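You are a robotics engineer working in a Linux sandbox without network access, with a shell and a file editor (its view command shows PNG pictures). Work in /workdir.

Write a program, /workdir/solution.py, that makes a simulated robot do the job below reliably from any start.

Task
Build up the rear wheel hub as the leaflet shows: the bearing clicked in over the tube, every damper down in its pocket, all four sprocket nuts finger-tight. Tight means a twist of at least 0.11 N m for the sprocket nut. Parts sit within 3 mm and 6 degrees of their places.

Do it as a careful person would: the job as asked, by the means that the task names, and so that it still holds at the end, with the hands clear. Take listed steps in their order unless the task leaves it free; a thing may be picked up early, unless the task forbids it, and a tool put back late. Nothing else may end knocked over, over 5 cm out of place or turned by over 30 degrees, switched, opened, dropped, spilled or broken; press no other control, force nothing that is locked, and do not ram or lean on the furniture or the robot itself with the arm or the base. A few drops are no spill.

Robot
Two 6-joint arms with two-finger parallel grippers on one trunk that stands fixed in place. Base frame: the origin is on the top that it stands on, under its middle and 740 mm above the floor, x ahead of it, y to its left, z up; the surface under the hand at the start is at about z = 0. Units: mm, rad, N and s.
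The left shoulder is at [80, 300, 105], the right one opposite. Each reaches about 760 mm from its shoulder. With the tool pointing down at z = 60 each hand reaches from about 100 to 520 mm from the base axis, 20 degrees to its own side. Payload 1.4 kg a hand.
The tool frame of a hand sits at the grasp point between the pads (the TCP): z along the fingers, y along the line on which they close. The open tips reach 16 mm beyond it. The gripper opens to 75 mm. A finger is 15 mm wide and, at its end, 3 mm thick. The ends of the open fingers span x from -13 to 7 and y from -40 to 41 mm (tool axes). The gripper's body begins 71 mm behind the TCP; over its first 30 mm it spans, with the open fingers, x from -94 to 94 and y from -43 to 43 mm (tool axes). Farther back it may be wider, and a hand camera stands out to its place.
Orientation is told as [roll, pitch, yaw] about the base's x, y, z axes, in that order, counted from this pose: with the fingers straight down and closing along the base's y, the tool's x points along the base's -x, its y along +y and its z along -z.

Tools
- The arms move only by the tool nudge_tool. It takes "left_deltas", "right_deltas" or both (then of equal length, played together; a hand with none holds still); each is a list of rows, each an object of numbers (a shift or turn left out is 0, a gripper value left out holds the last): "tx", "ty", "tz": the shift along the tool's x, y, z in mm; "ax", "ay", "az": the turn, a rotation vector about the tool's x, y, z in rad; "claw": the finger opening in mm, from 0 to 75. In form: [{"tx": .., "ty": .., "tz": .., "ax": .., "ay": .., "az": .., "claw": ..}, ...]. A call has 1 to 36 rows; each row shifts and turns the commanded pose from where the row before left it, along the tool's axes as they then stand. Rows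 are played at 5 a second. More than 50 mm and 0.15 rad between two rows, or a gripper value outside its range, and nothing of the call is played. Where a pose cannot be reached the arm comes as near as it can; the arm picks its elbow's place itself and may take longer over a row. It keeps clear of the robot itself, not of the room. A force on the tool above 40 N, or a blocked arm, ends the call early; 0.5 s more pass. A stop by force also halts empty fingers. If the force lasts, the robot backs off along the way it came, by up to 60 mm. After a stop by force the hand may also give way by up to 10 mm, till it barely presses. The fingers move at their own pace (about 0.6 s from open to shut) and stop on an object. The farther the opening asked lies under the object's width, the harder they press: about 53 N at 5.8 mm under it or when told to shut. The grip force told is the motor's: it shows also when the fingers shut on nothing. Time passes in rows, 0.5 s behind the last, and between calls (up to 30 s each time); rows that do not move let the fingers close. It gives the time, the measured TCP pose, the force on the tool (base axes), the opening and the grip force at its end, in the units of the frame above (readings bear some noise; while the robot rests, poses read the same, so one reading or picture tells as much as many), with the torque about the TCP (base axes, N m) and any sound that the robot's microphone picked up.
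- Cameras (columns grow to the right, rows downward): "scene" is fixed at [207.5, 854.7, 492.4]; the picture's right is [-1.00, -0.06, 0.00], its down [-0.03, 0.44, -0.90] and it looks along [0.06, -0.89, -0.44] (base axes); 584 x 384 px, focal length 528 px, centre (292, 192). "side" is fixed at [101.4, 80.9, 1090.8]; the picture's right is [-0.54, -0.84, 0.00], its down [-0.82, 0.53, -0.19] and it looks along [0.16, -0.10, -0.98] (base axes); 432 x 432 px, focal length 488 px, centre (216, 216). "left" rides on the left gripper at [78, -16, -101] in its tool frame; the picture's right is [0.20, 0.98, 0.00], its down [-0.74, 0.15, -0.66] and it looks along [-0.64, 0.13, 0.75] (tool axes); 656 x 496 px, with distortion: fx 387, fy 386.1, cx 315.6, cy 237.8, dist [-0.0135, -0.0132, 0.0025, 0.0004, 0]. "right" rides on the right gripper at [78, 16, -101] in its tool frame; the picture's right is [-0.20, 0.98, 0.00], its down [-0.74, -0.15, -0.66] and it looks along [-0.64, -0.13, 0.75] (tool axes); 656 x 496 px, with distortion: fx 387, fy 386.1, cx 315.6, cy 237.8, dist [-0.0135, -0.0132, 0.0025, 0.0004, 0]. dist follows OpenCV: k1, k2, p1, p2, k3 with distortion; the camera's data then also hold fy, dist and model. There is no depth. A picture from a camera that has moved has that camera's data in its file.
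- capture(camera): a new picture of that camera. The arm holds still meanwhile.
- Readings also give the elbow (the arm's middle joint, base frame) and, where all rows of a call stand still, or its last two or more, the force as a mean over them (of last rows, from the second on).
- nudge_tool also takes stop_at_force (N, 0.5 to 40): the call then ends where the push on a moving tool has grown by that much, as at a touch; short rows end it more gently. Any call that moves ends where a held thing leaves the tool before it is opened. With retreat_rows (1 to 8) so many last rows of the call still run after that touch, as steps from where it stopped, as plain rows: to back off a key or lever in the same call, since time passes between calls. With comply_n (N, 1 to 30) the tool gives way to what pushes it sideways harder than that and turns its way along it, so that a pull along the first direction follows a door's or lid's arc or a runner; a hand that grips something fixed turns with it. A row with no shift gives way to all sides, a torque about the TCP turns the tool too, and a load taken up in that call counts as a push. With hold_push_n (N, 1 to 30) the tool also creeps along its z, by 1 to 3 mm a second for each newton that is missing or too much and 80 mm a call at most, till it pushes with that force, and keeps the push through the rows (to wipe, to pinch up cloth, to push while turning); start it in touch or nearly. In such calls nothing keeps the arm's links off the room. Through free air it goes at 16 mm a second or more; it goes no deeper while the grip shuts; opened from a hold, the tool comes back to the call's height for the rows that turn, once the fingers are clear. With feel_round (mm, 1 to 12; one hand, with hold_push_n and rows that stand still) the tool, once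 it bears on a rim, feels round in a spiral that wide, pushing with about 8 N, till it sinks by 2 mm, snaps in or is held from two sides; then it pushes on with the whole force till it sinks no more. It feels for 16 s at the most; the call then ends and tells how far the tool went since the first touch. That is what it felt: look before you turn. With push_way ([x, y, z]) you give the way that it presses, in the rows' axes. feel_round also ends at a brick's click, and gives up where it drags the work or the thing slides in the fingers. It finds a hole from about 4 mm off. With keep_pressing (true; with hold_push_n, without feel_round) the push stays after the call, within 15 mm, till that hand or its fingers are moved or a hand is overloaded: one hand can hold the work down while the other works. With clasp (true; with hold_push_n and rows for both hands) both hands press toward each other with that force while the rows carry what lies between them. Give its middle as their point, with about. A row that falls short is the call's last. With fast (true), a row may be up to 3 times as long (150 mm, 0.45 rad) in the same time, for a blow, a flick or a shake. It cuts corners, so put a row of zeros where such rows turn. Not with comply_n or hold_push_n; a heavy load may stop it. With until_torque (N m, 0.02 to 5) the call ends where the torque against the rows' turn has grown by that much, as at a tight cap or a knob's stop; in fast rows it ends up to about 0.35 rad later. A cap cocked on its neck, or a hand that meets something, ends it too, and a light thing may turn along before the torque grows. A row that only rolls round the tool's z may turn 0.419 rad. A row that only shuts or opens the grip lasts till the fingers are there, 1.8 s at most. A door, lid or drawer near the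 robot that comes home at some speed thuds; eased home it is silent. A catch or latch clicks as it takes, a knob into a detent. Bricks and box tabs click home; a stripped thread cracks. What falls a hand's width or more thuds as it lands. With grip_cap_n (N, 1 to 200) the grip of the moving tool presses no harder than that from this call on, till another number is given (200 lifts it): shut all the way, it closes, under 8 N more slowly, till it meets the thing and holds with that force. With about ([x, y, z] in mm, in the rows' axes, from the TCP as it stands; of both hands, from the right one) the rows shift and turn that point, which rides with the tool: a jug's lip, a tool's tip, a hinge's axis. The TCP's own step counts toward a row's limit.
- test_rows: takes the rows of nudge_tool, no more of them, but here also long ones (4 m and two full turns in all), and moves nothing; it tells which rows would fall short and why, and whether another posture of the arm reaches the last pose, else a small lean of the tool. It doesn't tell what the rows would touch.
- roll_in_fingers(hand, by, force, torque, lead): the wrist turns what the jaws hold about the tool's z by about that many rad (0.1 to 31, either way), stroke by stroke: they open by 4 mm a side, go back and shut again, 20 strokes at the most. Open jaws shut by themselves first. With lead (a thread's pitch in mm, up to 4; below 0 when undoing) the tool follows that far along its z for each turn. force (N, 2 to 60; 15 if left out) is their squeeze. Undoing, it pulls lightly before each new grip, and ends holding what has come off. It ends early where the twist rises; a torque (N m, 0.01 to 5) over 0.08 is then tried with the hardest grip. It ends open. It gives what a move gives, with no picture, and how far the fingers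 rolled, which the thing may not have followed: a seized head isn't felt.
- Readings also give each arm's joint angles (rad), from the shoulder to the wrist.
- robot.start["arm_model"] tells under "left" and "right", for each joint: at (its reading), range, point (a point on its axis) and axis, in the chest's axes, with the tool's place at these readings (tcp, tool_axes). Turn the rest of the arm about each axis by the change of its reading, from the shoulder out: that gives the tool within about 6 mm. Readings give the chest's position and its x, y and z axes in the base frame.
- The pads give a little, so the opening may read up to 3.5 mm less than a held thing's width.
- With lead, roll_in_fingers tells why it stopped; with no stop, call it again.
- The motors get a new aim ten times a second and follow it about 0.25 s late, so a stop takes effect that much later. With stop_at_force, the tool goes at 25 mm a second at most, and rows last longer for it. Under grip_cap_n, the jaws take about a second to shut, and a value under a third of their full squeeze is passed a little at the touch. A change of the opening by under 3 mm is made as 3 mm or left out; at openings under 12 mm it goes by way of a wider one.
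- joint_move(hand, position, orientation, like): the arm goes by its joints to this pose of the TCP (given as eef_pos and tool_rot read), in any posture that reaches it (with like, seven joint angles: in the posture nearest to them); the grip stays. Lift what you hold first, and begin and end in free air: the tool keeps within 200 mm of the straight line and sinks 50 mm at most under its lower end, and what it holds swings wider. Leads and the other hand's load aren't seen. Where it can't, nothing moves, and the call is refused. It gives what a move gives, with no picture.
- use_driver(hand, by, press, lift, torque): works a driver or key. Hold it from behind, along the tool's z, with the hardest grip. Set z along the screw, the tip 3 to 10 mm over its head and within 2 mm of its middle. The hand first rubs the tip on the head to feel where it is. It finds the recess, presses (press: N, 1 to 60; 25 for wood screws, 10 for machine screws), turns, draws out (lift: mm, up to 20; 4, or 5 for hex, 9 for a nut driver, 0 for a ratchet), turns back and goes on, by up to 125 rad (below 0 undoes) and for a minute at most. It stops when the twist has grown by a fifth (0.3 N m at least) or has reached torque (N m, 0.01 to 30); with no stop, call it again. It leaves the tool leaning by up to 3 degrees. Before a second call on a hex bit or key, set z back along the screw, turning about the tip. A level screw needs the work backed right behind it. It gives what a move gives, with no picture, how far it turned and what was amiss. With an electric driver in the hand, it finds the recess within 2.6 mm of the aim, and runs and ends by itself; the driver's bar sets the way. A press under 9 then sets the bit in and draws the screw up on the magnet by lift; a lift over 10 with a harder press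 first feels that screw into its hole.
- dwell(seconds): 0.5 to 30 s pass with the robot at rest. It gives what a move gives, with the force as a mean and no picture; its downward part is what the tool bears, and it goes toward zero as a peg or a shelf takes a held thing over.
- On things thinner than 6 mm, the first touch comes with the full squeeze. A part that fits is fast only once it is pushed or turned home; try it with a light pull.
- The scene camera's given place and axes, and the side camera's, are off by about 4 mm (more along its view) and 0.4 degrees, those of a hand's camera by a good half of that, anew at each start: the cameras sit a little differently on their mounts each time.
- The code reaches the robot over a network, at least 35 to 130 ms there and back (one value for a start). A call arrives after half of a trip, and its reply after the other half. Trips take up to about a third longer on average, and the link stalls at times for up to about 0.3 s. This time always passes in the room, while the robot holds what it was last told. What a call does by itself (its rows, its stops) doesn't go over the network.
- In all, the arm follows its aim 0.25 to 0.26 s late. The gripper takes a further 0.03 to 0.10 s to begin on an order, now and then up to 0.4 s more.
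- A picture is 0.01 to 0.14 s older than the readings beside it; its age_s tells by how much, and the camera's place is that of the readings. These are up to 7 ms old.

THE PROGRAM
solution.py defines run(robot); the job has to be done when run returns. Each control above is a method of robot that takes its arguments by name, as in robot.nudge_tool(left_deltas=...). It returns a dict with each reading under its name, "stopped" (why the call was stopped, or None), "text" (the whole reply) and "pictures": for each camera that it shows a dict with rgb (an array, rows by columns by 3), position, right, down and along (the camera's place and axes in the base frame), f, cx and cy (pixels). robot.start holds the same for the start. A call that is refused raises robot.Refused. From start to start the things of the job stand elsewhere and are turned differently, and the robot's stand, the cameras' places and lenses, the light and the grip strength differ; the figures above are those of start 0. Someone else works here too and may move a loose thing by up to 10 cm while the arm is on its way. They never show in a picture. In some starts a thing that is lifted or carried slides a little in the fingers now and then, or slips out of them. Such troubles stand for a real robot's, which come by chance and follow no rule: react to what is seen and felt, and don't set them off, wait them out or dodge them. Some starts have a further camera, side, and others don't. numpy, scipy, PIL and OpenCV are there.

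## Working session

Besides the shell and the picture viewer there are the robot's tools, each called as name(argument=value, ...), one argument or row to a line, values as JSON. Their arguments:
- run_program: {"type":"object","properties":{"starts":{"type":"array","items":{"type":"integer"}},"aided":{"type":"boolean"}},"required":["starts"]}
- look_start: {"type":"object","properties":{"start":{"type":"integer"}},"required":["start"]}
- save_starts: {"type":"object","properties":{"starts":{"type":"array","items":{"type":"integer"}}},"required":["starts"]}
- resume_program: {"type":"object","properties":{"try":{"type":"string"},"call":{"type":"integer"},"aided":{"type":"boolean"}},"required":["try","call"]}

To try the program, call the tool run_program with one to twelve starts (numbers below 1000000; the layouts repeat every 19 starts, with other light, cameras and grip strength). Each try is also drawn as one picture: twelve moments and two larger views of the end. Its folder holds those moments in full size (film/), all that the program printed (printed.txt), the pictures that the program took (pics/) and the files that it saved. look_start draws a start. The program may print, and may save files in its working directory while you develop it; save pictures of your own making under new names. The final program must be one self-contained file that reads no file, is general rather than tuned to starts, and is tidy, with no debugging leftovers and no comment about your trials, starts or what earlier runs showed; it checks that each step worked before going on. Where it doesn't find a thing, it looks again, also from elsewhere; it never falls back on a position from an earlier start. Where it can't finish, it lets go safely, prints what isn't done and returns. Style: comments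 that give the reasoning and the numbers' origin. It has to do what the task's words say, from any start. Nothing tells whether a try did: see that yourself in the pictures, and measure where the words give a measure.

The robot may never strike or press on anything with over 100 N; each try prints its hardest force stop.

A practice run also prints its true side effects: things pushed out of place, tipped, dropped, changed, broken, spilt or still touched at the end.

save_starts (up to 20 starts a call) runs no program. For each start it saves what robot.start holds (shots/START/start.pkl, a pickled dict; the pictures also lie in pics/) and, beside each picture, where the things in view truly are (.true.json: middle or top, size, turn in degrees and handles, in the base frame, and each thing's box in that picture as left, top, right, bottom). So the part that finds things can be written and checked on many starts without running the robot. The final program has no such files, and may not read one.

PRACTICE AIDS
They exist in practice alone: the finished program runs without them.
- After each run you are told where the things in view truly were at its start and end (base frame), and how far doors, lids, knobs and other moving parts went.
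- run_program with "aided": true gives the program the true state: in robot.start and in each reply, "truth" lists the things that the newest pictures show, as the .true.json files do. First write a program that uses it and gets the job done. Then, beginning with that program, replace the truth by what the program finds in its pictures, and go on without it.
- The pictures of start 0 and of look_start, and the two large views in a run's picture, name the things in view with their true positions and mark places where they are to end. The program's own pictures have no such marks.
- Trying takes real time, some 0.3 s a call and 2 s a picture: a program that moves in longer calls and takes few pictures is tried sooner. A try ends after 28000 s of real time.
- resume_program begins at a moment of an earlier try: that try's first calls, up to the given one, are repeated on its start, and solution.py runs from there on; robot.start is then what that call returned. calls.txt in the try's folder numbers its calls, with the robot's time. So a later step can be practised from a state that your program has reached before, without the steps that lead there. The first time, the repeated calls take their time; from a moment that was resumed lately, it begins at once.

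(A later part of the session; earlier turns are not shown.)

```bash
cd /workdir; cat src/30_things.py src/40_arm.py
```

```text
# ---------------------------------------------------------------- the hand's form
# In the tool frame, measured in pictures of the fingers. Each finger is a fin: its front edge (on the
# camera's side) is straight, its back slants away toward -x.

TIP = 16.0
OPEN = 75.0
FINGER_FRONT = 7.0
FINGER_Z = np.array([16.0, 11.0, 0.0, -15.0, -30.0, -45.0, -55.0, -62.0])
FINGER_BACK = np.array([-6.0, -9.8, -18.8, -29.3, -40.2, -62.0, -88.0, -94.0])
FINGER_THICK = np.array([2.7, 3.2, 5.1, 8.8, 15.0, 21.4, 26.0, 28.0])


def finger_slice(z, spacing=1e3):
    """Points on the inner and outer face of the +y finger, shut."""
    back, thick = (np.interp(-z, -FINGER_Z, values) for values in (FINGER_BACK, FINGER_THICK))
    xs = np.linspace(back, FINGER_FRONT, int((FINGER_FRONT - back) / spacing) + 2)
    return [[x, y, z] for x in xs for y in (0, thick)]


def both_fingers(points, opening):
    points = np.add(points, [0, opening / 2, 0])
    return [points, points * [1, -1, 1]]


def finger_solids(opening):
    pieces = [sum((finger_slice(z) for z in levels), []) for levels in (FINGER_Z[:3], FINGER_Z[2:5], FINGER_Z[4:])]
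    return [Solid(points) for piece in pieces for points in both_fingers(piece, opening)]


FINGER_POINTS = sum((finger_slice(z, 5 + (TIP - z) / 5) for z in (16, 12, 7, 1, -6, -15, -25, -36, -47, -60)), [])


def hand_points(side, opening):
    """Points on the fingers, the gripper's body and the camera, for telling how near they come to things."""
    body = [[x, y, z] for x in np.linspace(-94, 5, 4) for y in (-43, 0, 43) for z in (-66, -101)]
    camera = [[x, y - 16 * side, z] for x, z in ((62, -108), (86, -86), (106, -110), (84, -132)) for y in (-19, 19)]
    return np.vstack(both_fingers(FINGER_POINTS, opening) + [body, camera, [[40, 0, -112]]])


def finger_shape():
    """The outline of the open fingers as their own camera sees it."""
    edges = []
    for way in (-1, 1):
        back = [[x, way * OPEN / 2, z] for x, z in ((-10.7, 9.8), (-19.75, -1.2), (-30.1, -16.2), (-41.05, -31.2))]
        front = [[6.55, way * (OPEN / 2 + y), z]
                 for y, z in ((2.96, 10.8), (4.76, 0.8), (6.84, -11.2), (13.81, -28.2), (21.41, -46.2))]
        edges += [line(a, b, 8, (-1, 0, 1)) for a, b in zip(back, back[1:])]
        edges += [line(a, b, 8, (0, way, 0)) for a, b in zip(front, front[1:])]
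        edges.append(line([5.5, way * (OPEN / 2 + 0.6), TIP], [5.5, way * (OPEN / 2 + 1.4), TIP], 4, Z))
    return Shape(edges)


# ---------------------------------------------------------------- the things
# Sizes in mm, measured in hand camera pictures. Each origin lies in the middle of the underside, but a
# damper's lies on the hub's axis, with its pocket along x.

BOARD_TOP, MAT_TOP = 12.0, 14.0
BOARD_HALF = np.array([135.0, 370.0])
HUB_HEIGHT, BOSS_TOP, SEAT_FLOOR, POCKET_FLOOR = 70.0, 66.0, 56.3, 48.0
CARRIER_DISC, CARRIER_BOSS, STUD_TOP, STUD_CIRCLE = 23.15, 35.0, 41.35, 45.0
SPROCKET_TOP = CARRIER_DISC + 6.0
LEAFLET_HALF, MAT_HALF = 210.0, 85.0
STUDS = ring_points(STUD_CIRCLE, 0, 4, 45 * DEG)


class Kind:
    """A kind of thing.

    bulk:  the room that it takes.
    folds: how often it looks the same in a full turn about its z (0: it is round).
    screen: what of it hides other things, if not all its bulk.
    """

    def __init__(self, name, shape, bulk, folds=0, screen=None):
        self.name, self.shape, self.bulk, self.folds, self.screen = name, shape, bulk, folds, screen or bulk
        self.points = np.vstack([solid.corners for solid in bulk])
        self.middle = (self.points.min(0) + self.points.max(0)) / 2
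        self.height = self.points[:, 2].max()


def board_kind():
    corners = [[x * BOARD_HALF[0], y * BOARD_HALF[1], BOARD_TOP] for x, y in ((1, 1), (-1, 1), (-1, -1), (1, -1))]
    return Kind("board", Shape([outline(corners, 12)]), [block([*-BOARD_HALF, 0], [*BOARD_HALF, BOARD_TOP])], 2)


def hub_kind():
    rib = np.vstack([line([26, y, 68.7], [55, y, 68.7], 7) for y in (-1.6, 1.6)])
    edges = [circle(62.0, HUB_HEIGHT, 64), circle(57.1, HUB_HEIGHT, 64), circle(22.74, BOSS_TOP, 32),
             circle(18.87, BOSS_TOP, 28), circle(9.9, SEAT_FLOOR, 14), circle(72.3, 47.2, 40), fourfold(rib, 45 * DEG)]
    walls = [Ring(57.1, 62, 0, HUB_HEIGHT), Ring(18.87, 22.74, 0, BOSS_TOP)]
    floors = [Ring(9.9, 19, 0, SEAT_FLOOR), Ring(19, 72.3, 0, POCKET_FLOOR)]
    ribs = [Solid(apply(turn(Z, (45 + 90 * k) * DEG), block([22, -1.6, POCKET_FLOOR], [58, 1.6, 68.7]).corners)) for k in range(4)]
    return Kind("hub", Shape(edges, walls), walls + floors + ribs, 4)


def carrier_kind():
    studs = [drum(4, CARRIER_DISC, STUD_TOP, 8, at) for at in STUDS]
    boss = Ring(11.4, 24.5, CARRIER_DISC, CARRIER_BOSS)
    edges = [circle(59.3, CARRIER_DISC, 64), circle(23.46, CARRIER_BOSS, 32), circle(17.74, CARRIER_BOSS + 0.2, 32, 1),
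             circle(11.4, CARRIER_BOSS + 0.2, 12)] + [circle(2.95, STUD_TOP, 8, centre=at) for at in STUDS]
    bulk = [Ring(0, 60, 0, CARRIER_DISC), boss] + studs
    return Kind("carrier", Shape(edges, bulk[1:]), bulk, 4, [Ring(0, 60, 17, CARRIER_DISC)] + bulk[1:])


def sprocket_kind():
    holes = [(0, 0, 25.25)] + [(x, y, 11.7) for x, y, _ in ring_points(48.1, 0, 4)] + [(x, y, 4.25) for x, y, _ in STUDS]
    edges = [circle(radius, 6, int(4 + 1.44 * radius), centre=(x, y)) for x, y, radius in holes]
    return Kind("sprocket", Shape(edges), [Ring(25.25, 74.5, 0, 6)], 4, [Plate(74.5, 6, holes)])


def wheel_kind(carrier, sprocket):
    """The carrier with the sprocket on it, which hides its rim."""
    raised = shift(z=CARRIER_DISC)
    holes = carried(raised, sprocket.shape.edges)
    holes = holes[np.abs(np.linalg.norm(holes[:, :2], axis=1) - STUD_CIRCLE) + np.abs(np.abs(holes[:, 0]) - np.abs(holes[:, 1])) > 12]
    edges = [holes, carrier.shape.edges[carrier.shape.edges[:, 2] > CARRIER_DISC]]
    return Kind("wheel", Shape(edges, carrier.shape.solids), carrier.bulk + [Ring(25.25, 74.5, CARRIER_DISC, SPROCKET_TOP)], 4)


def sleeve_solid(radius, chamfer, height):
    levels = ((radius - 0.6 * chamfer, 0), (radius, chamfer), (radius, height - chamfer), (radius - 0.6 * chamfer, height))
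    return Solid(np.vstack([ring_points(r, z, 32) for r, z in levels]))


def tube_kind():
    edges = [circle(r, z, count, brighter) for z in (0, 44) for r, count, brighter in ((9.05, 28, 0), (6.05, 22, 1))]
    return Kind("tube", Shape(edges, [sleeve_solid(9.3, 0.5, 44)], flank=(9.35, 1, 43)), [drum(9.5, 0, 44, 12)])


def collar_kind():
    edges = [circle(r, z, 32) for r, z in ((10.36, 0), (10.85, 0.85), (10.85, 23.15), (10.36, 24))]
    bores = [circle(6.15, z, 20, 1) for z in (0, 24)]
    shape = Shape(edges, [sleeve_solid(10.85, 0.85, 24)], flank=(10.85, 1, 23), dark=True, inner=bores)
    return Kind("collar", shape, [drum(11, 0, 24, 12)])


def bearing_kind():
    rings = ((18.4, 40, 0), (15.52, 36, 0), (9.17, 24, 0), (6.12, 20, 1))
    edges = [circle(r, z, count, brighter) for z in (0, 12) for r, count, brighter in rings]
    return Kind("bearing", Shape(edges, [drum(18.4, 0, 12, 32)]), [drum(18.5, 0, 12, 16)])


def nut_kind():
    top, foot = ring_points(7.37, 12.8, 6), ring_points(7.37, 1.2, 6)
    edges = [outline(list(top), 1.9), circle(4.15, 12.8, 20, 1), circle(4.15, 0, 20, 1), circle(8.5, 1.2, 24), circle(8.5, 0, 24)]
    solids = [Solid(np.vstack([top, foot])), drum(8.5, 0, 1.2, 16)]
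    return Kind("nut", Shape(edges + [line(a, b, 4) for a, b in zip(top, foot)], solids), solids, 6)


def damper_kind():
    """Two rubber blocks, chamfered above and below, and a thin web between their undersides."""

    def level(corners, radius, z):
        inner, end, outer, slot = corners
        arc = np.linspace(np.arctan2(outer[1], outer[0]), np.arctan2(slot[1], slot[0]), 5)
        return np.array([[*inner, z], [*end, z]] + [[radius * np.cos(a), radius * np.sin(a), z] for a in arc])

    wide = ((23.1, 6.0), (20.76, 16.2), (41.5, 37.0), (55.3, 6.0))
    narrow = ((25.0, 7.6), (23.1, 16.6), (41.4, 35.0), (53.6, 7.6))
    levels = np.array([level(narrow, 54.2, 0), level(wide, 55.6, 3.8), level(wide, 55.6, 16.85), level(narrow, 54.2, 20)])
    edges, inner, solids = [], [], []
    for corners in (levels, levels * [1, -1, 1]):
        rims = [[line(a, b, n) for a, b, n in zip(ring, np.roll(ring, -1, 0), (4, 10, 3, 3, 3, 3, 10))] for ring in corners]
        edges += sum(rims, []) + [line(corners[k, i], corners[k + 1, i], n) for i in (0, 1, 2, 6) for k, n in enumerate((2, 5, 2))]
        inner += rims[3]
        solids.append(Solid(corners.reshape(-1, 3)))
    edges += [line([x, -5, z], [x, 5, z], 5) for x in (27.45, 49.4) for z in (0, 2.45)]
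    solids.append(block([27.45, -8, 0], [49.4, 8, 2.45]))
    return Kind("damper", Shape(edges, solids, dark=True, inner=inner), solids, 1)


BOARD, HUB, CARRIER, SPROCKET = board_kind(), hub_kind(), carrier_kind(), sprocket_kind()
WHEEL = wheel_kind(CARRIER, SPROCKET)
TUBE, COLLAR, BEARING, NUT, DAMPER = tube_kind(), collar_kind(), bearing_kind(), nut_kind(), damper_kind()
LEAFLET = Kind("leaflet", None, [Solid([[x, y, z] for x, z in ((0, 0), (193, 265), (193, 0)) for y in (-LEAFLET_HALF, LEAFLET_HALF)])])
BARS = Kind("bars", None, [block([-67, y - 7, 0], [67, y + 7, 12]) for y in (-35, 35)])  # that the sprocket waits on
# The robot's post and the feet of its arms, with 10 mm to spare: the calibration may shift the frame by that much.
STAND = Kind("stand", None, [drum(60, 0, 75), drum(40, 0, 700, 12)] + [drum(58, 0, 150, 12, (60, y)) for y in (-300, 300)]
             + [block([10, y - 112, 0], [110, y + 112, 8]) for y in (-300, 300)])


class Thing:
    """flat: whether it rests on a level, and doesn't lean. level: the height of its origin when it was last set down."""

    def __init__(self, kind, pose, flat=True):
        self.kind, self.pose, self.flat, self.level = kind, pose, flat, pose[2, 3]

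    @property
    def middle(self):
        return apply(self.pose, self.kind.middle)
# ---------------------------------------------------------------- the arms
# The readings are some degrees and up to 20 mm off. An arm's errors are modelled as a shift and a turn of
# its base, an offset in each joint, sag under the links' weight, and a shift and a turn of the camera.
# All poses outside this class are true ones, in a frame in which the table is level at z = 0.

ERROR_SPREAD = np.repeat([0.02, 15.0, 0.05, 0.02, 0.006, 2.5], [3, 3, 6, 3, 3, 3])
ROW_SHIFT, ROW_TURN = 40.0, 0.14  # nudge_tool allows 50 mm and 0.15 rad in a row


class Trouble(Exception):
    """Something didn't go as planned; the step goes on from a new look."""


def step_pose(step):
    return moved(np.eye(4), step)


def weight_moments(q):
    """What the shoulder, the elbow and the wrist bear, in kg m, from rough guesses of the links' masses."""
    wrist = 0.016 + 0.16 * np.sin(q[..., 1:4].sum(-1))
    elbow = wrist + 0.4 * np.sin(q[..., 1] + q[..., 2] - FOREARM_BEND)
    return np.stack([elbow + 0.74 * np.sin(q[..., 1]), elbow, wrist], -1)


class Arm:
    def __init__(self, robot, name):
        self.robot, self.name, self.side = robot, name, 1 if name == "left" else -1
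        self.take(robot.start)
        self.aim, self.trim, self.goal = self.told, np.zeros(6), self.joints
        self.mount = inverse(self.told) @ camera_pose(robot.start["pictures"][name])
        self.fingers = inverse(self.mount)  # the tool's pose in the camera's frame
        self.errors = np.zeros(len(ERROR_SPREAD))
        self.held, self.hold = None, None  # the thing in the fingers, and its pose in the tool's frame
        self.heard_click = False

    def take(self, reply):
        self.reply = reply
        self.told = shift(*reply[self.name + "_eef_pos"])
        self.told[:3, :3] = Rotation.from_euler("xyz", reply[self.name + "_tool_rot"]).as_matrix() @ TOOL_DOWN[:3, :3]
        self.joints = backward(self.side, self.told)
        self.opening, self.twist = reply[self.name + "_gripper_width"], reply[self.name + "_ft_torque"][2]

    # ---- the model

    def footing(self, errors):
        return shift(*arm_base(self.side)) @ step_pose(errors[:6]) @ shift(*-arm_base(self.side))

    @staticmethod
    def slack(q, errors):
        slack = np.zeros_like(q) + errors[6:12]
        slack[..., 1:4] += errors[12:15] * weight_moments(q)
        return slack

    def camera_at(self, q, errors=None):
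        errors = self.errors if errors is None else errors
        return self.footing(errors) @ forward(self.side, q + self.slack(q, errors)) @ step_pose(errors[15:]) @ self.mount

    def tool_at(self, q):
        return self.camera_at(q) @ self.fingers

    def links(self, q):
        return apply(self.footing(self.errors), arm_points(self.side, q + self.slack(q, self.errors)))

    def joints_for(self, tool):
        hand = step_pose(self.errors[15:]) @ self.mount @ self.fingers
        true = q = backward(self.side, inverse(self.footing(self.errors)) @ tool @ inverse(hand))
        for _ in range(3):
            q = true - self.slack(q, self.errors)
        # A stretched elbow stands for "out of reach", whatever its offset.
        q[..., 2] = np.where(true[..., 2] < LOWER[2] - 0.05, true[..., 2], q[..., 2])
        return q

    @property
    def tool(self):
        return self.tool_at(self.joints)

    @property
    def wanted(self):
        """The tool pose that the last move was meant to end in."""
        return self.tool_at(self.goal)

    @property
    def lag(self):
        """How far the tool stays above that pose, as it does when something holds it up."""
        return self.tool[2, 3] - self.wanted[2, 3]

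    # ---- moving

    def rows_to(self, path):
        poses = np.array([self.aim] + [moved(pose, self.trim) for pose in forward(self.side, path)])
        steps = inverse(poses[:-1]) @ poses[1:]
        values = np.c_[place(steps), rotvec(steps)].tolist()
        return [dict(zip(("tx", "ty", "tz", "ax", "ay", "az"), row)) for row in values], poses[1:]

    def filled(self, corners, step=ROW_SHIFT):
        """Joint angles from the present goal through the corners, a row apart."""
        path = [self.goal]
        for corner in corners:
            fine = np.linspace(path[-1], corner, 61)
            moves = difference(forward(self.side, fine[1:]), forward(self.side, fine[:-1]))
            size = np.maximum(np.linalg.norm(moves[:, :3], axis=1) / ROW_TURN, np.linalg.norm(moves[:, 3:], axis=1) / step)
            along = np.r_[0, np.cumsum(size + 1e-9)]
            marks = np.linspace(0, along[-1], int(along[-1]) + 2)[1:]
            path += list(np.stack([np.interp(marks, along, joint) for joint in fine.T], 1))
        return np.array(path[1:])

    def play(self, path, claws=None, **options):
        """Plays one row for each set of joint angles. claws maps row numbers to openings.

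        Returns False if it ended early at the torque asked for.
        """
        rows, poses = self.rows_to(path)
        for number, claw in (claws or {}).items():
            rows[number]["claw"] = float(np.clip(claw, 0, OPEN))
        for first in range(0, len(rows), 36):
            try:
                self.take(self.robot.nudge_tool(**{self.name + "_deltas": rows[first:first + 36]}, **options))
            except self.robot.Refused as refusal:
                raise Trouble(str(refusal))
            last = min(first + 36, len(rows)) - 1
            self.aim, self.goal = poses[last], path[last]
            self.heard_click |= "snap" in self.reply["text"]
            if self.reply["stopped"] or "out of reach" in self.reply["text"]:
                self.anchor()
                if "torque grew" in self.reply["text"]:
                    return False
                raise Trouble(self.reply["stopped"] or "the %s hand can't get there" % self.name)
        return True

    def anchor(self):
        """After a stop, the robot's command lies about where the tool is."""
        self.aim, self.trim, self.goal = self.told, np.zeros(6), self.joints

    def can_play(self, path):
        """Asks the robot, which knows its own body better than the room's model does."""
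        rows = self.rows_to(path[::-1][::len(path) // 37 + 1][::-1])[0]
        try:
            return "every row is in reach" in self.robot.test_rows(**{self.name + "_deltas": rows})["text"]
        except self.robot.Refused:
            return False

    def line(self, tool, step=15.0):
        """Joint angles along the straight way from the wanted pose to another."""
        start = self.wanted
        move = difference(tool, start)
        count = int(max(np.linalg.norm(move[:3]) / (0.9 * ROW_TURN), np.linalg.norm(move[3:]) / step)) + 1
        return self.joints_for(np.array([moved(start, move * (k + 1) / count) for k in range(count)]))

    def glide(self, tool, step=15.0, **options):
        self.play(self.line(tool, step), **options)

    def set_claw(self, opening, **options):
        self.play(np.array([self.goal] * 2), {0: opening}, **options)

    def back_off(self, tool):
        """Glides toward a pose as far as the joints allow."""
        path = self.line(tool, 7.0)
        able = np.cumprod(joint_room(path) > min(0.02, joint_room(self.goal))).astype(bool)
        if able.any():
            self.play(path[able])

    def take_up_lag(self):
        """Shifts the commands from now on by as much as the tool trails them in free air."""
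        self.trim = self.trim + np.r_[0, 0, 0, place(forward(self.side, self.goal)) - place(self.told)]

    def settle(self, within=0.8):
        """Trims the command until the tool is where it is wanted. The joints stick by up to a millimetre."""
        for _ in range(3):
            error = difference(forward(self.side, self.goal), self.told)
            if np.linalg.norm(error[3:5]) < within and abs(error[5]) < 2 * within:
                return
            self.trim = self.trim + 0.7 * error
            self.play(self.goal[None])

    def look(self):
        picture = self.robot.capture(camera=self.name)["pictures"][self.name]
        self.told = camera_pose(picture) @ inverse(self.mount)
        self.joints = backward(self.side, self.told)
        return HandView(self, picture)


class HandView(View):
    def __init__(self, arm, picture):
        super().__init__(picture, None)
        self.arm, self.joints, self.picture = arm, arm.joints, picture
        self.finger_solids = finger_solids(arm.opening)
        self.behind([])

    def behind(self, things):
        """Brings the camera's pose up to date, and counts the fingers and these things as in the way."""
        self.pose = self.arm.camera_at(self.joints)
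        self.tool = self.pose @ self.arm.fingers
        self.screens = [(self.finger_solids, self.tool)] + [(thing.kind.screen, thing.pose) for thing in things]
        return self

    def taken_from(self, joints):
        """The view as it would be from other joint angles, for telling what it would show."""
        other = copy.copy(self)
        other.joints = joints
        return other


class Calibration:
    """Both arms' errors, from sightings of things that stand level at a known height."""

    def __init__(self, arms):
        self.arms, self.sightings = arms, []

    def add(self, view, landmark, fit, blur=1.0):
        # What the model leaves unexplained: about 0.1 degrees and 0.4 mm at the tool, times blur.
        lever = np.eye(6)
        lever[3:, :3] = np.cross(np.eye(3), place(fit.pose) - place(view.tool)).T
        noise = lever @ np.diag(np.repeat([0.1 * DEG * blur, 0.4 * blur], 3) ** 2) @ lever.T
        weight = np.linalg.solve(np.eye(6) + fit.information @ noise, fit.information)
        root = np.linalg.cholesky((weight + weight.T) / 2 + 1e-8 * np.eye(6)).T
        self.sightings.append((view.arm, view.joints, landmark, inverse(view.pose) @ fit.pose, root))

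    def solve(self):
        """Also shifts and turns the landmarks on their levels. Returns each sighting's misfit."""
        arms, joints, marks, seen, roots = zip(*self.sightings)
        joints, seen, roots = np.array(joints), np.array(seen), np.array(roots)
        landmarks, count = list(dict.fromkeys(marks)), len(ERROR_SPREAD)
        which, starts = np.array([landmarks.index(mark) for mark in marks]), np.array([mark.pose for mark in landmarks])
        owned = [np.array([owner is arm for owner in arms]) for arm in self.arms]
        spread = np.r_[ERROR_SPREAD, ERROR_SPREAD, np.tile([50.0, 50.0, 0.5], len(landmarks))]

        def landmark_poses(values):
            x, y, yaw = values[2 * count:].reshape(-1, 3).T
            return shift(x, y) @ starts @ turn(Z, yaw)

        def misfits(values):
            cameras = np.zeros_like(seen)
            for k, (arm, own) in enumerate(zip(self.arms, owned)):
                if own.any():
                    cameras[own] = arm.camera_at(joints[own], values[k * count:(k + 1) * count])
            return np.einsum("nij,nj->ni", roots, difference(cameras @ seen, landmark_poses(values)[which]))

        values = np.r_[self.arms[0].errors, self.arms[1].errors, np.zeros(3 * len(landmarks))]
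        for _ in range(6):
            errors = misfits(values)
            rates = np.stack([(misfits(values + 1e-3 * step) - errors) / 1e-3 for step in np.diag(spread)], -1)
            # Cauchy weights, so that a false sighting or a thing that was moved does no harm.
            sizes = (errors ** 2).sum(1)
            weights = 1 / np.sqrt(1 + sizes / max(12.0, np.median(sizes)))
            rates, errors = (rates * weights[:, None, None]).reshape(-1, len(values)), (errors * weights[:, None]).ravel()
            values -= spread * np.linalg.solve(rates.T @ rates + np.eye(len(values)), rates.T @ errors + values / spread)
        for k, arm in enumerate(self.arms):
            arm.errors = values[k * count:(k + 1) * count]
        for landmark, pose in zip(landmarks, landmark_poses(values)):
            landmark.pose = pose
        return np.linalg.norm(misfits(values), axis=1)
```

```bash
cd /workdir; cat src/50_landmarks.py src/55_parts.py src/60_room.py
```

```text
# ---------------------------------------------------------------- the big things, and calibration by them

CELL = 2.0
MAP_X, MAP_Y = np.arange(0, 700, CELL), np.arange(-640, 640, CELL)
FEET = {HUB: MAT_TOP, CARRIER: BOARD_TOP, SPROCKET: 26.0}  # the sprocket waits on pegs


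def map_points(z):
    x, y = np.meshgrid(MAP_X, MAP_Y, indexing="ij")
    return np.stack([x, y, np.full_like(x, z)], -1)


def from_above(view, z):
    """The picture laid out on a level: (colours, which cells it shows)."""
    points = map_points(z)
    shown = view.shows(points[::4, ::4], 3.0).astype(np.uint8)
    shown = cv2.erode(cv2.resize(shown, points.shape[1::-1], interpolation=cv2.INTER_NEAREST), np.ones((5, 5)))
    return view.sample(view.tone, view.pixels(points)), shown > 0


def peaks_of(image, apart, above):
    """The local maxima's (row, column), the highest first."""
    found = np.argwhere((image >= cv2.dilate(image, np.ones((apart, apart)))) & (image > above))
    return found[np.argsort(-image[tuple(found.T)])]


def levelled(pose, z):
    return shift(pose[0, 3], pose[1, 3], z) @ turn(Z, yaw_of(pose))


def find_fingers(arm, pictures):
    """Where the open fingers truly stand, in the camera's frame. It may sit 10 mm off along its view."""
    shape, views, fits = finger_shape(), [View(picture, arm.mount) for picture in pictures], []
    for view in views:
        for depth in (0, -6, 6, -12, 12):
            start = slid(shape, shift(*depth * arm.mount[:3, 2]), view, 24, 1.5, level=False)[1]
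            fits.append(Fit(shape, start, views, [0.004] * 3 + [4] * 3, (5, 3, 2, 2), np.eye(4)))
        best = max(fits, key=lambda fit: fit.share)
        # A true fit finds some 80 % of the outline, one that has the wrong edge of a finger about half.
        if best.share > 0.72:
            break
    note("fingers", best.share)
    return inverse(arm.mount) @ best.pose


def round_centres(view, z):
    """Pixels that many edges point at from 59 or 23 mm away, as the rims and bosses of the big things do."""
    colours, shown = from_above(view, z)
    slopes = np.stack([cv2.Sobel(colours.sum(2), -1, *order) / 24 for order in ((0, 1), (1, 0))], -1)
    strength = np.linalg.norm(slopes, axis=2) * shown
    cells = np.argwhere(strength > 0.015)
    ways, weights = unit(slopes[tuple(cells.T)]), np.minimum(strength[tuple(cells.T)], 0.04)
    votes = np.zeros(shown.shape, np.float32)
    for radius, worth in ((59, 1.0), (-59, 1.0), (23, 2.0), (-23, 2.0)):
        at = np.clip(np.rint(cells + ways * radius / CELL).astype(int), 0, np.array(shown.shape) - 1)
        np.add.at(votes, tuple(at.T), worth * weights)
    votes = cv2.GaussianBlur(votes, (0, 0), 1.5) - cv2.GaussianBlur(votes, (0, 0), 6)
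    points = [map_points(z)[tuple(cell)] for cell in peaks_of(votes, 25, 0.06)]
    return [view.pixels(point) for point in points if 120 < point[0] < 520][:3]


def fit_big(kind, view, pixel, levels, lift):
    """The best fit of a big thing whose top's middle shows at this pixel, and whose foot is within lift of a level."""
    guesses = []
    for level in levels:
        middle = view.on_level(pixel, level + 0.9 * kind.height)[0]
        stand = slid(kind.shape, shift(middle[0], middle[1], level), view, 14, 2)[1]
        guesses.append(max((slid(kind.shape, stand @ turn(Z, yaw), view, 4, 2) for yaw in np.arange(0, 90, 7.5) * DEG),
                           key=lambda guess: guess[0]))
    fits = [Fit(kind.shape, pose, [view], [0.06, 0.06, 0.1, 20, 20, lift], (6, 5, 4, 3, 2, 2)) for _, pose in guesses]
    return max(fits, key=lambda fit: fit.count)


def convincing(fit):
    return fit.share > 0.55 and fit.count > 0.32 * len(fit.shape.edges)


def landmarks_in(view):
    """The big things in a view whose camera may still be some 20 mm from where it is thought to be."""
    for pixel in round_centres(view, 55):
        for kind, foot in FEET.items():
            fit = fit_big(kind, view, pixel, (foot - 16, foot, foot + 16), 20)
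            if convincing(fit):
                yield kind, fit
                break


def big_thing_in(view, kind, levels):
    """A big thing that was moved or has fallen, and rests on one of these levels; or None."""
    fits = [fit_big(kind, view, pixel, [level], 5) for level in levels for pixel in round_centres(view, level + 0.8 * kind.height)]
    best = max(filter(convincing, fits), key=lambda fit: fit.count, default=None)
    return best and Thing(kind, best.pose, tilt_of(best.pose) < 2.5 * DEG)


def best_rectangle(votes, depth, width):
    """Where a rectangle that lies about square to the base covers the most votes: (their mean, its pose)."""
    tried = []
    for yaw in np.arange(-12, 12.1, 0.5):
        turning = cv2.getRotationMatrix2D((len(MAP_Y) / 2, len(MAP_X) / 2), -yaw, 1)
        turned = cv2.warpAffine(votes.astype(np.float32), turning, votes.shape[::-1])
        _, best, _, cell = cv2.minMaxLoc(cv2.blur(turned, (int(width / CELL), int(depth / CELL)), borderType=cv2.BORDER_CONSTANT))
        column, row = cv2.invertAffineTransform(turning) @ [*cell, 1]
        tried.append((best, MAP_X[0] + row * CELL, MAP_Y[0] + column * CELL, yaw))
    best, x, y, yaw = max(tried)
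    return best, shift(x, y) @ turn(Z, yaw * DEG)


def find_board(views):
    """The board is where the picture is redder than green; the table is the other way round."""
    maps = [from_above(view, BOARD_TOP) for view in views]
    wood = sum(shown * np.clip(40 * (colours[..., 0] - colours[..., 1]), -1, 1) for colours, shown in maps)
    share, pose = best_rectangle(np.clip(wood, -1, 1), *2 * BOARD_HALF)
    return Thing(BOARD, pose) if share > 0.25 else None


def beyond_board(board, points):
    """How far points lie outside the board's edges; below zero they are over it."""
    return (np.abs(apply(inverse(board.pose), points)[..., :2]) - BOARD_HALF).max(-1)


def find_leaflet(views, board):
    """Paper holds more blue than wood and table do. The leaflet's foot is where a strip of it begins."""
    outside, paper = beyond_board(board, map_points(0)), np.zeros((len(MAP_X), len(MAP_Y)))
    for view in views:
        colours, shown = from_above(view, 0)
        wood = colours[shown & (outside < -10), 2]
        if len(wood) > 300:
            paper += shown * np.clip(8 * (colours[..., 2] / np.median(wood) - 1.1), -1, 1)
    paper = np.clip(paper, -1, 1)
    share, pose = best_rectangle((paper - np.roll(paper, 7, 0)) / 2 * (outside > 0), 7 * CELL, 2 * LEAFLET_HALF)
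    return Thing(LEAFLET, pose @ shift(-7 * CELL)) if share > 0.3 else None


def sight(calibration, views, landmarks, reach, blur=1.0):
    """Adds the sightings of landmarks that are known to within reach pixels."""
    for view in views:
        for landmark in landmarks:
            view.behind([other for other in landmarks if other is not landmark and other.kind is not BOARD])
            shape, pose = landmark.kind.shape, landmark.pose
            if reach > 4 and landmark.kind is not BOARD:
                pose = slid(shape, pose, view, reach, 1.5)[1]
            rounds = (reach, 0.6 * reach, 3, 2, 2) if landmark.kind is BOARD else (4, 3, 2, 2)
            fit = Fit(shape, pose, [view], [0.02] * 3 + [10] * 3, rounds)
            if fit.share > 0.5 and fit.count > (12 if landmark.kind is BOARD else 30):
                calibration.add(view, landmark, fit, blur)


def calibrate(calibration, views):
    """Finds the board and the big things, and the arms' errors along with them. Returns them by kind."""
    sightings = [(kind, fit, view) for view in views for kind, fit in landmarks_in(view.behind([]))]
    landmarks = {}
    for kind, fit, view in sorted(sightings, key=lambda sighting: -sighting[1].count):
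        landmark = landmarks.setdefault(kind, Thing(kind, levelled(fit.pose, FEET[kind])))
        fit.pose = aligned(kind, fit.pose, landmark.pose)
        calibration.add(view, landmark, fit, 3.0)
    note("first sightings", [(kind.name, view.arm.name[0], round(fit.share, 2)) for kind, fit, view in sightings])
    if not landmarks:
        return landmarks
    calibration.solve()
    board = find_board([view.behind([]) for view in views])
    if board:
        landmarks[BOARD] = board
    for reach, blur in ((20, 3.0), (8, 1.5), (3, 1.0)):
        calibration.sightings.clear()
        sight(calibration, views, list(landmarks.values()), reach, blur)
        misfits = calibration.solve()
        note("sightings", len(misfits), "misfit", np.median(misfits).round(1), misfits.max().round(1))
    return landmarks


def aligned(kind, pose, known):
    """The pose, turned by the kind's symmetry to lie nearest to a known one."""
    offset = yaw_of(inverse(known) @ pose)
    return pose @ turn(Z, wrap(offset, 2 * np.pi / kind.folds) - offset)
# ---------------------------------------------------------------- finding the small parts

# How each kind can rest on a flat top: (turn from upright, yaws that look different in degrees).
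ALL_ROUND, HALF_ROUND = range(0, 360, 15), range(0, 180, 15)
ON_SIDE, ON_HEAD = turn(Y, 90 * DEG), turn(X, np.pi)
NUT_ON_SIDE = turn(Y, 100 * DEG) @ turn(Z, 30 * DEG)  # on its flange and one flat's upper edge
RESTS = {
    TUBE: [(np.eye(4), [0]), (ON_SIDE, HALF_ROUND)],
    COLLAR: [(np.eye(4), [0]), (ON_SIDE, HALF_ROUND)],
    BEARING: [(np.eye(4), [0]), (ON_SIDE, HALF_ROUND)],
    NUT: [(np.eye(4), [0, 15, 30, 45]), (NUT_ON_SIDE, ALL_ROUND), (ON_HEAD, [0, 30])],
    DAMPER: [(np.eye(4), ALL_ROUND), (ON_HEAD, ALL_ROUND), (ON_SIDE, ALL_ROUND), (inverse(ON_SIDE), ALL_ROUND)],
}
LEAST_EDGE = {TUBE: 10, COLLAR: 12, BEARING: 20, NUT: 5, DAMPER: 18}  # mm; about a third of what a clear view gives


def set_on(kind, attitude, x, y, level):
    """The pose of a thing turned so, with its middle over (x, y) and its lowest point on the level."""
    middle = apply(attitude, kind.middle)
    return shift(x - middle[0], y - middle[1], level - apply(attitude, kind.points)[:, 2].min()) @ attitude


def over_board(board, point):
    """How far the point lies inside the board's nearest edge, and the way out over that edge."""
    local = apply(inverse(board.pose), point)[:2]
    axis = np.argmin(BOARD_HALF - np.abs(local))
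    return (BOARD_HALF - np.abs(local))[axis], board.pose[:3, axis] * np.sign(local[axis])


def guesses_at(kind, view, pixel, board, rare):
    """The poses that a thing may have whose middle shows at this pixel: (pose, whether it rests flat)."""
    inside, outward = over_board(board, view.on_level(pixel, 15)[0])
    levels = [level for level, fits in ((BOARD_TOP, inside > -8), (0.0, inside < 3)) if fits]
    rests = RESTS[kind][:1] if kind in (BEARING, DAMPER) and not rare else RESTS[kind]
    guesses = [(turn(Z, yaw * DEG) @ rest, level, True) for rest, yaws in rests for yaw in yaws for level in levels]
    if kind in (BEARING, DAMPER) and -32 < inside < 6:
        leans = [turn(np.cross(Z, outward), lean * DEG) for lean in (20, 35, 50)]
        guesses += [(lean @ turn(Z, yaw * DEG), 0.0, False) for lean in leans for yaw in RESTS[kind][0][1]]
    for attitude, level, flat in guesses:
        height = apply(set_on(kind, attitude, 0, 0, level), kind.middle)[2]
        yield set_on(kind, attitude, *view.on_level(pixel, height)[0, :2], level), flat


def evidence(shape, pose, view):
    """How much edge a pose explains: pixels of it that show, less pixels that are missing. Also the mean contrast."""
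    edges = carried(pose, view.edges_of(shape, pose))
    if len(edges) < 8:
        return 0.0, 0.0
    pixels, normals, polar = view.trace(edges)
    slope = view.contrast(pixels[:, None] + normals[:, None] * np.array([-2.0, 0.0, 2.0])[:, None], normals, polar)
    # A soft slope, as of a shadow or a stain, is no edge.
    sharp = np.maximum(slope[:, 1] - 0.8 * np.minimum(slope[:, 0], slope[:, 2]), 0)
    shown = sharp / (sharp + 1.2 * view.faint)
    apart = np.linalg.norm(pixels[:, None] - pixels, axis=2)
    lengths = 8 / np.maximum(1 - apart / 8, 0).sum(1)
    return float(lengths @ (shown - 0.4)), float(lengths @ shown / lengths.sum())


def tones_of(kind, pose, view):
    """The colours on a thing, and those around it."""
    eye = apply(inverse(pose), place(view.pose))
    across = unit(np.cross(kind.middle - eye, [0.3, 0.2, 1]))
    steps = np.linspace(-1, 1, 15) * (np.linalg.norm(kind.points - kind.middle, axis=1).max() + 9)
    grid = kind.middle + steps[:, None, None] * across + steps[:, None] * unit(np.cross(across, kind.middle - eye))
    grid = grid.reshape(-1, 3)
    colours = view.sample(view.tone, view.pixels(apply(pose, grid))[None])[0]
    shown = view.shows(apply(pose, grid))
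    on, near = (covers(kind.bulk, eye, grid, grown, True) for grown in (-1.0, 4.0))
    return colours[on & shown], colours[~near & shown]


def looks_like(kind, pose, view):
    on, around = tones_of(kind, pose, view)
    if len(on) < 4 or len(around) < 10:
        return False
    brightness = on.mean(1) / np.percentile(around.mean(1), 60)
    orange = (on[:, 0] > 1.2 * on[:, 1]) & (on[:, 1] > 1.15 * on[:, 2])
    if kind.shape.dark:
        return np.percentile(brightness, 75) < 0.92 and orange.mean() < 0.05
    return orange.mean() > 0.08 if kind is BEARING else orange.mean() < 0.05 and np.percentile(brightness, 90) > 0.7


def likeliest(shape, guesses, view, spread, expected=None):
    """The fit that explains the most edge, of those that start from these poses. It also gets that score and contrast."""
    fits = [Fit(shape, guess, [view], spread, (4, 3, 2, 2), prior) for guess, prior in zip(guesses, expected or guesses)]
    for fit in fits:
        fit.score, fit.contrast = evidence(shape, fit.pose, view)
    return max(fits, key=lambda fit: fit.score)


def resting_spread(flat):
    return [0.01, 0.01, 0.2, 10, 10, 1.0] if flat else [0.15, 0.15, 0.2, 10, 10, 2.5]


class Sighting(Thing):
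    """A guess, fitted to some views and weighed. The first view is the one in which it was spotted."""

    def __init__(self, kind, pose, flat, views):
        super().__init__(kind, Fit(kind.shape, pose, views, resting_spread(flat), (4, 3, 2, 2)).pose, flat)
        self.witnesses = len(views)
        scores, contrasts = zip(*(evidence(kind.shape, self.pose, view) for view in views))
        self.score, self.contrast = np.mean(scores), np.mean([contrast for contrast in contrasts if contrast] or [0])
        # The score counts pixels; as millimetres of edge it can be held against the part's size.
        scale = np.mean([view.focal[0] / np.linalg.norm(self.middle - place(view.pose)) for view in views])
        self.sure = self.contrast > 0.55 and self.score > LEAST_EDGE[kind] * scale and looks_like(kind, self.pose, views[0])


def clear_views(views, point, radius):
    """The views that show all around a point, the nearest and steepest first."""
    ring = np.vstack([point + ring_points(radius, 0, 8), point])
    clear = [view for view in views if view.shows(ring).all()]
    return sorted(clear, key=lambda view: np.linalg.norm(place(view.pose) - point) ** 2 / (view.pose[2, 3] - point[2]))


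def sightings_at(view, pixel, kinds, board, rare):
    """The likeliest few of all that may lie near a pixel."""
    scale = view.focal[0] / np.linalg.norm(view.on_level(pixel, 15)[0] - place(view.pose))
    sightings = []
    for kind in kinds:
        reach = {DAMPER: 22, TUBE: 18, BEARING: 12}.get(kind, 8) * scale
        slides = []
        for pose, flat in guesses_at(kind, view, pixel, board, rare):
            pose = slid(kind.shape, pose, view, reach, max(1.5, reach / 12))[1]
            pose = slid(kind.shape, pose, view, 2, 1)[1]
            slides.append((evidence(kind.shape, pose, view)[0], pose, flat))
        slides.sort(key=lambda slide: -slide[0])
        sightings += [Sighting(kind, pose, flat, [view]) for _, pose, flat in slides[:5]]
    return sorted((one for one in sightings if looks_like(one.kind, one.pose, view)), key=lambda one: -one.score)[:5]


def part_at(view, pixel, kinds, board, others=(), rare=False):
    """The likeliest part at a pixel, or None. Other views have their say where they show the place."""
    guesses = sightings_at(view, pixel, kinds, board, rare)
    if not guesses or guesses[0].contrast < 0.45:
        return None
    views = [view] + clear_views([other for other in others if other is not view], guesses[0].middle, 14)[:2]
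    sightings = [Sighting(one.kind, one.pose, one.flat, views) for one in guesses]
    for again in views[::-1]:
        best = max(sightings, key=lambda one: one.score)
        if not 0.45 < best.contrast < 0.7:
            break
        guesses = sightings_at(again, again.pixels(best.middle), kinds, board, rare)
        sightings += [Sighting(one.kind, one.pose, one.flat, views) for one in guesses]
    best = max(sightings, key=lambda one: one.score)
    note("   at", view.on_level(pixel, 15)[0], len(views), len(sightings), best.kind.name, int(tilt_of(best.pose) / DEG), int(best.score), round(best.contrast, 2), best.sure)
    return best if best.sure else None


def odd_spots(view, board, mat):
    """Where the picture stands out from the board, the mat or the table: (how much, point, how much darker)."""
    colours, shown = from_above(view, BOARD_TOP)
    points, logs = map_points(BOARD_TOP), np.log(np.maximum(colours, 0.1))
    parts = np.stack([logs.mean(2), 3 * (logs[..., 0] - logs[..., 1]), 3 * (logs[..., 1] - logs[..., 2])], -1).astype(np.float32)
    off_board = beyond_board(board, points)
    off_mat = np.abs(apply(inverse(mat), points)[..., :2]).max(-1) - MAT_HALF
    odd = np.zeros_like(parts)
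    for ground in ((off_board < -1.5) & (off_mat > 3), off_mat < -3, (off_board > 1.5) & (off_board < 170)):
        weight = ground & shown
        if weight.sum() > 200:
            usual = np.median(parts[weight], axis=0)
            plain = (weight & (np.linalg.norm(parts - usual, axis=2) < 0.3)).astype(np.float32)[..., None]
            smooth = cv2.blur(parts * plain, (31, 31)) + 0.02 * usual
            odd[weight] = (parts - smooth / (cv2.blur(plain, (31, 31))[..., None] + 0.02))[weight]
    size = cv2.GaussianBlur(np.linalg.norm(odd, axis=2), (0, 0), 2.0)
    darkness = cv2.GaussianBlur(-odd[..., 0], (0, 0), 2.0)
    # No part fills two fifths of a square of 100 mm; cloth and the table's edge do.
    crowded = cv2.blur((size > 0.2).astype(np.float32), (51, 51)) > 0.4 * cv2.blur(shown.astype(np.float32), (51, 51))
    return [(size[cell], points[cell], darkness[cell]) for cell in map(tuple, peaks_of(size, 9, 0.2)) if not crowded[cell]]


def overlap(thing, other):
    return any(solid.distance(apply(inverse(a.pose), np.vstack([apply(b.pose, b.kind.points), b.middle]))).min() < -1.5
               for a, b in ((thing, other), (other, thing)) for solid in a.kind.bulk)


def find_parts(fresh, views, board, mat, known, missing, rare=False):
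    """Tries the odd spots of the fresh views, the plainest first, until a part for each of the missing kinds is found.

    A faint sighting may be a shadow or a corner of something else, so it counts only after all the clear ones.
    """
    missing, found, faint, spots, tried = list(missing), [], [], [], []

    def accept(part):
        if part.kind in missing and not any(overlap(part, other) for other in found):
            found.append(part)
            missing.remove(part.kind)

    for view in fresh:
        for size, point, darkness in odd_spots(view.behind(known), board, mat):
            room = view.shows(point + ring_points(28, 0, 8)).mean()
            spots.append((min(size, 0.6) * room ** 2 / np.linalg.norm(place(view.pose) - point), view, point, darkness))
    for _, view, point, darkness in sorted(spots, key=lambda spot: -spot[0]):
        kinds = [kind for kind in RESTS if kind in missing and (darkness > 0.2 or not kind.shape.dark)]
        if not kinds or sum(np.linalg.norm(point - other) < 18 for other in tried) > 1:
            continue
        if view.behind(known + found + [part for part in faint if part.witnesses > 2]).shows(point[None], 6.0, True)[0]:
            tried.append(point)
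            part = part_at(view, view.pixels(point), kinds, board, [other.behind(known + found) for other in views], rare)
            if part and part.contrast > 0.66 and part.score > 15:
                accept(part)
            elif part:
                faint.append(part)
    for part in sorted(faint, key=lambda part: -(part.contrast - 0.5) * np.sqrt(part.witnesses * part.score)):
        accept(part)
    return found
# ---------------------------------------------------------------- keeping clear of things

FAR = 45.0  # gaps beyond this aren't told apart
TRAVEL_GAP = 18.0  # the arm cuts corners and sags by about a centimetre
TRAVEL_FLOOR = 42.0  # with that gap, above the tallest loose part, wherever someone may have put it


def lifted(q, angle):
    """The arm swung up about its shoulder. That works where the wrist's limit keeps a level hand from rising."""
    return np.maximum(q - angle * np.eye(6)[1], [-9, -1.0, -9, -9, -9, -9])


class Room:
    """All that is known to stand on the table."""

    def __init__(self):
        self.things = [Thing(STAND, np.eye(4))]
        self.board = self.mat = None
        self.assembly = []  # the hub and what is on it, from below
        self.base = None  # the topmost big thing of the assembly, which takes the next part
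        self.chance = np.random.default_rng(0)

    def besides(self, *these):
        return [thing for thing in self.things if thing not in these]

    def screens(self, *these):
        """What may stand between a camera and these things."""
        return self.besides(self.board, *these)

    def loose(self, *kinds):
        return [thing for thing in self.besides(*self.assembly) if thing.kind in kinds]

    def move_assembly(self, pose):
        change = rigid(pose @ inverse(self.base.pose))
        for thing in self.assembly:
            thing.pose = change @ thing.pose

    def gaps(self, points, without=(), floor=0.0):
        flat = points.reshape(-1, 3)
        gaps = np.minimum(flat[:, 2] - floor, 2 * FAR)
        for thing in self.besides(*without):
            corners = apply(thing.pose, thing.kind.points)
            near = np.flatnonzero(((flat > corners.min(0) - 2 * FAR) & (flat < corners.max(0) + 2 * FAR)).all(1))
            local = apply(inverse(thing.pose), flat[near])
            for solid in thing.kind.bulk:
                close = np.linalg.norm(local - solid.middle, axis=1) - solid.radius < gaps[near]
                gaps[near[close]] = np.minimum(gaps[near[close]], solid.distance(local[close]))
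        return gaps.reshape(points.shape[:-1])

    def clearance(self, arm, q, opening, without=(), load=None, floor=0.0):
        """The least gap of the hand, the forearm and a load's points, for each set of joint angles."""
        points = hand_points(arm.side, opening)
        # The form is known less well far from the tips: 4 mm less at 100 mm.
        radii = 0.04 * (TIP - points[:, 2])
        points, radii = np.vstack([points, [-WRIST_TO_TCP[0], 0, -120]]), np.r_[radii, 36]
        if load is not None:
            points, radii = np.vstack([points, load]), np.r_[radii, np.zeros(len(load))]
        _, elbow, pitch, wrist = np.moveaxis(arm.links(q), -2, 0)
        links = np.stack([elbow, (elbow + pitch) / 2, pitch, wrist], -2)
        gaps = self.gaps(np.concatenate([apply(arm.tool_at(q), points), links], -2), without, floor)
        return np.minimum(gaps - np.r_[radii, 55, 45, 50, 55], FAR).min(-1)

    def routes(self, arm, goal, opening):
        """Ways by the joints from the arm's present goal to another, the clear and short ones first."""
        load = apply(arm.hold, arm.held.kind.points) if arm.held else None
        start, tight = arm.goal, []
        ways = [[goal]] + [[lifted(start, up), lifted(goal, down), goal] for up, down in SWINGS]
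        ways += [[lifted(start, 0.3), np.r_[start[0], HIGH, start[4:]], np.r_[goal[0], HIGH, goal[4:]], lifted(goal, 0.3), goal]]
        # Where those won't do, the joints take turns in a chance order, or make a detour.
        mixes = start + (goal - start) * self.chance.random((40, 2, 6)).round() + self.chance.normal(0, 0.12, (40, 1, 6))
        ways += [[lifted(start, 0.1), *lifted(np.clip(mix, LOWER + 0.1, UPPER - 0.1), 0.3), lifted(goal, 0.1), goal] for mix in mixes]
        for corners in ways:
            path = np.vstack([start, arm.filled(corners, 14.0)])
            gaps = self.clearance(arm, path, opening, [arm.held], load, TRAVEL_FLOOR)
            along = np.r_[0, np.cumsum(np.linalg.norm(np.diff(place(forward(arm.side, path)), axis=0), axis=1))]
            # Both ends may be tight, but the way has to open out from them.
            needed = np.minimum(np.minimum(gaps[0] + 0.15 * along, gaps[-1] + 0.15 * (along[-1] - along)) - 2, TRAVEL_GAP)
            if (gaps >= needed).all():
                yield corners
            else:
                tight.append(((needed - gaps).max(), len(tight), corners))
        yield from (corners for lack, _, corners in sorted(tight) if lack < 10)


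SWINGS = sorted(((up, down) for up in (0, 0.12, 0.25, 0.45) for down in (0, 0.12, 0.25, 0.45) if up + down), key=sum)
HIGH = [-0.45, 1.8, 1.35]  # shoulder, elbow and wrist with the tips some 220 mm up
```

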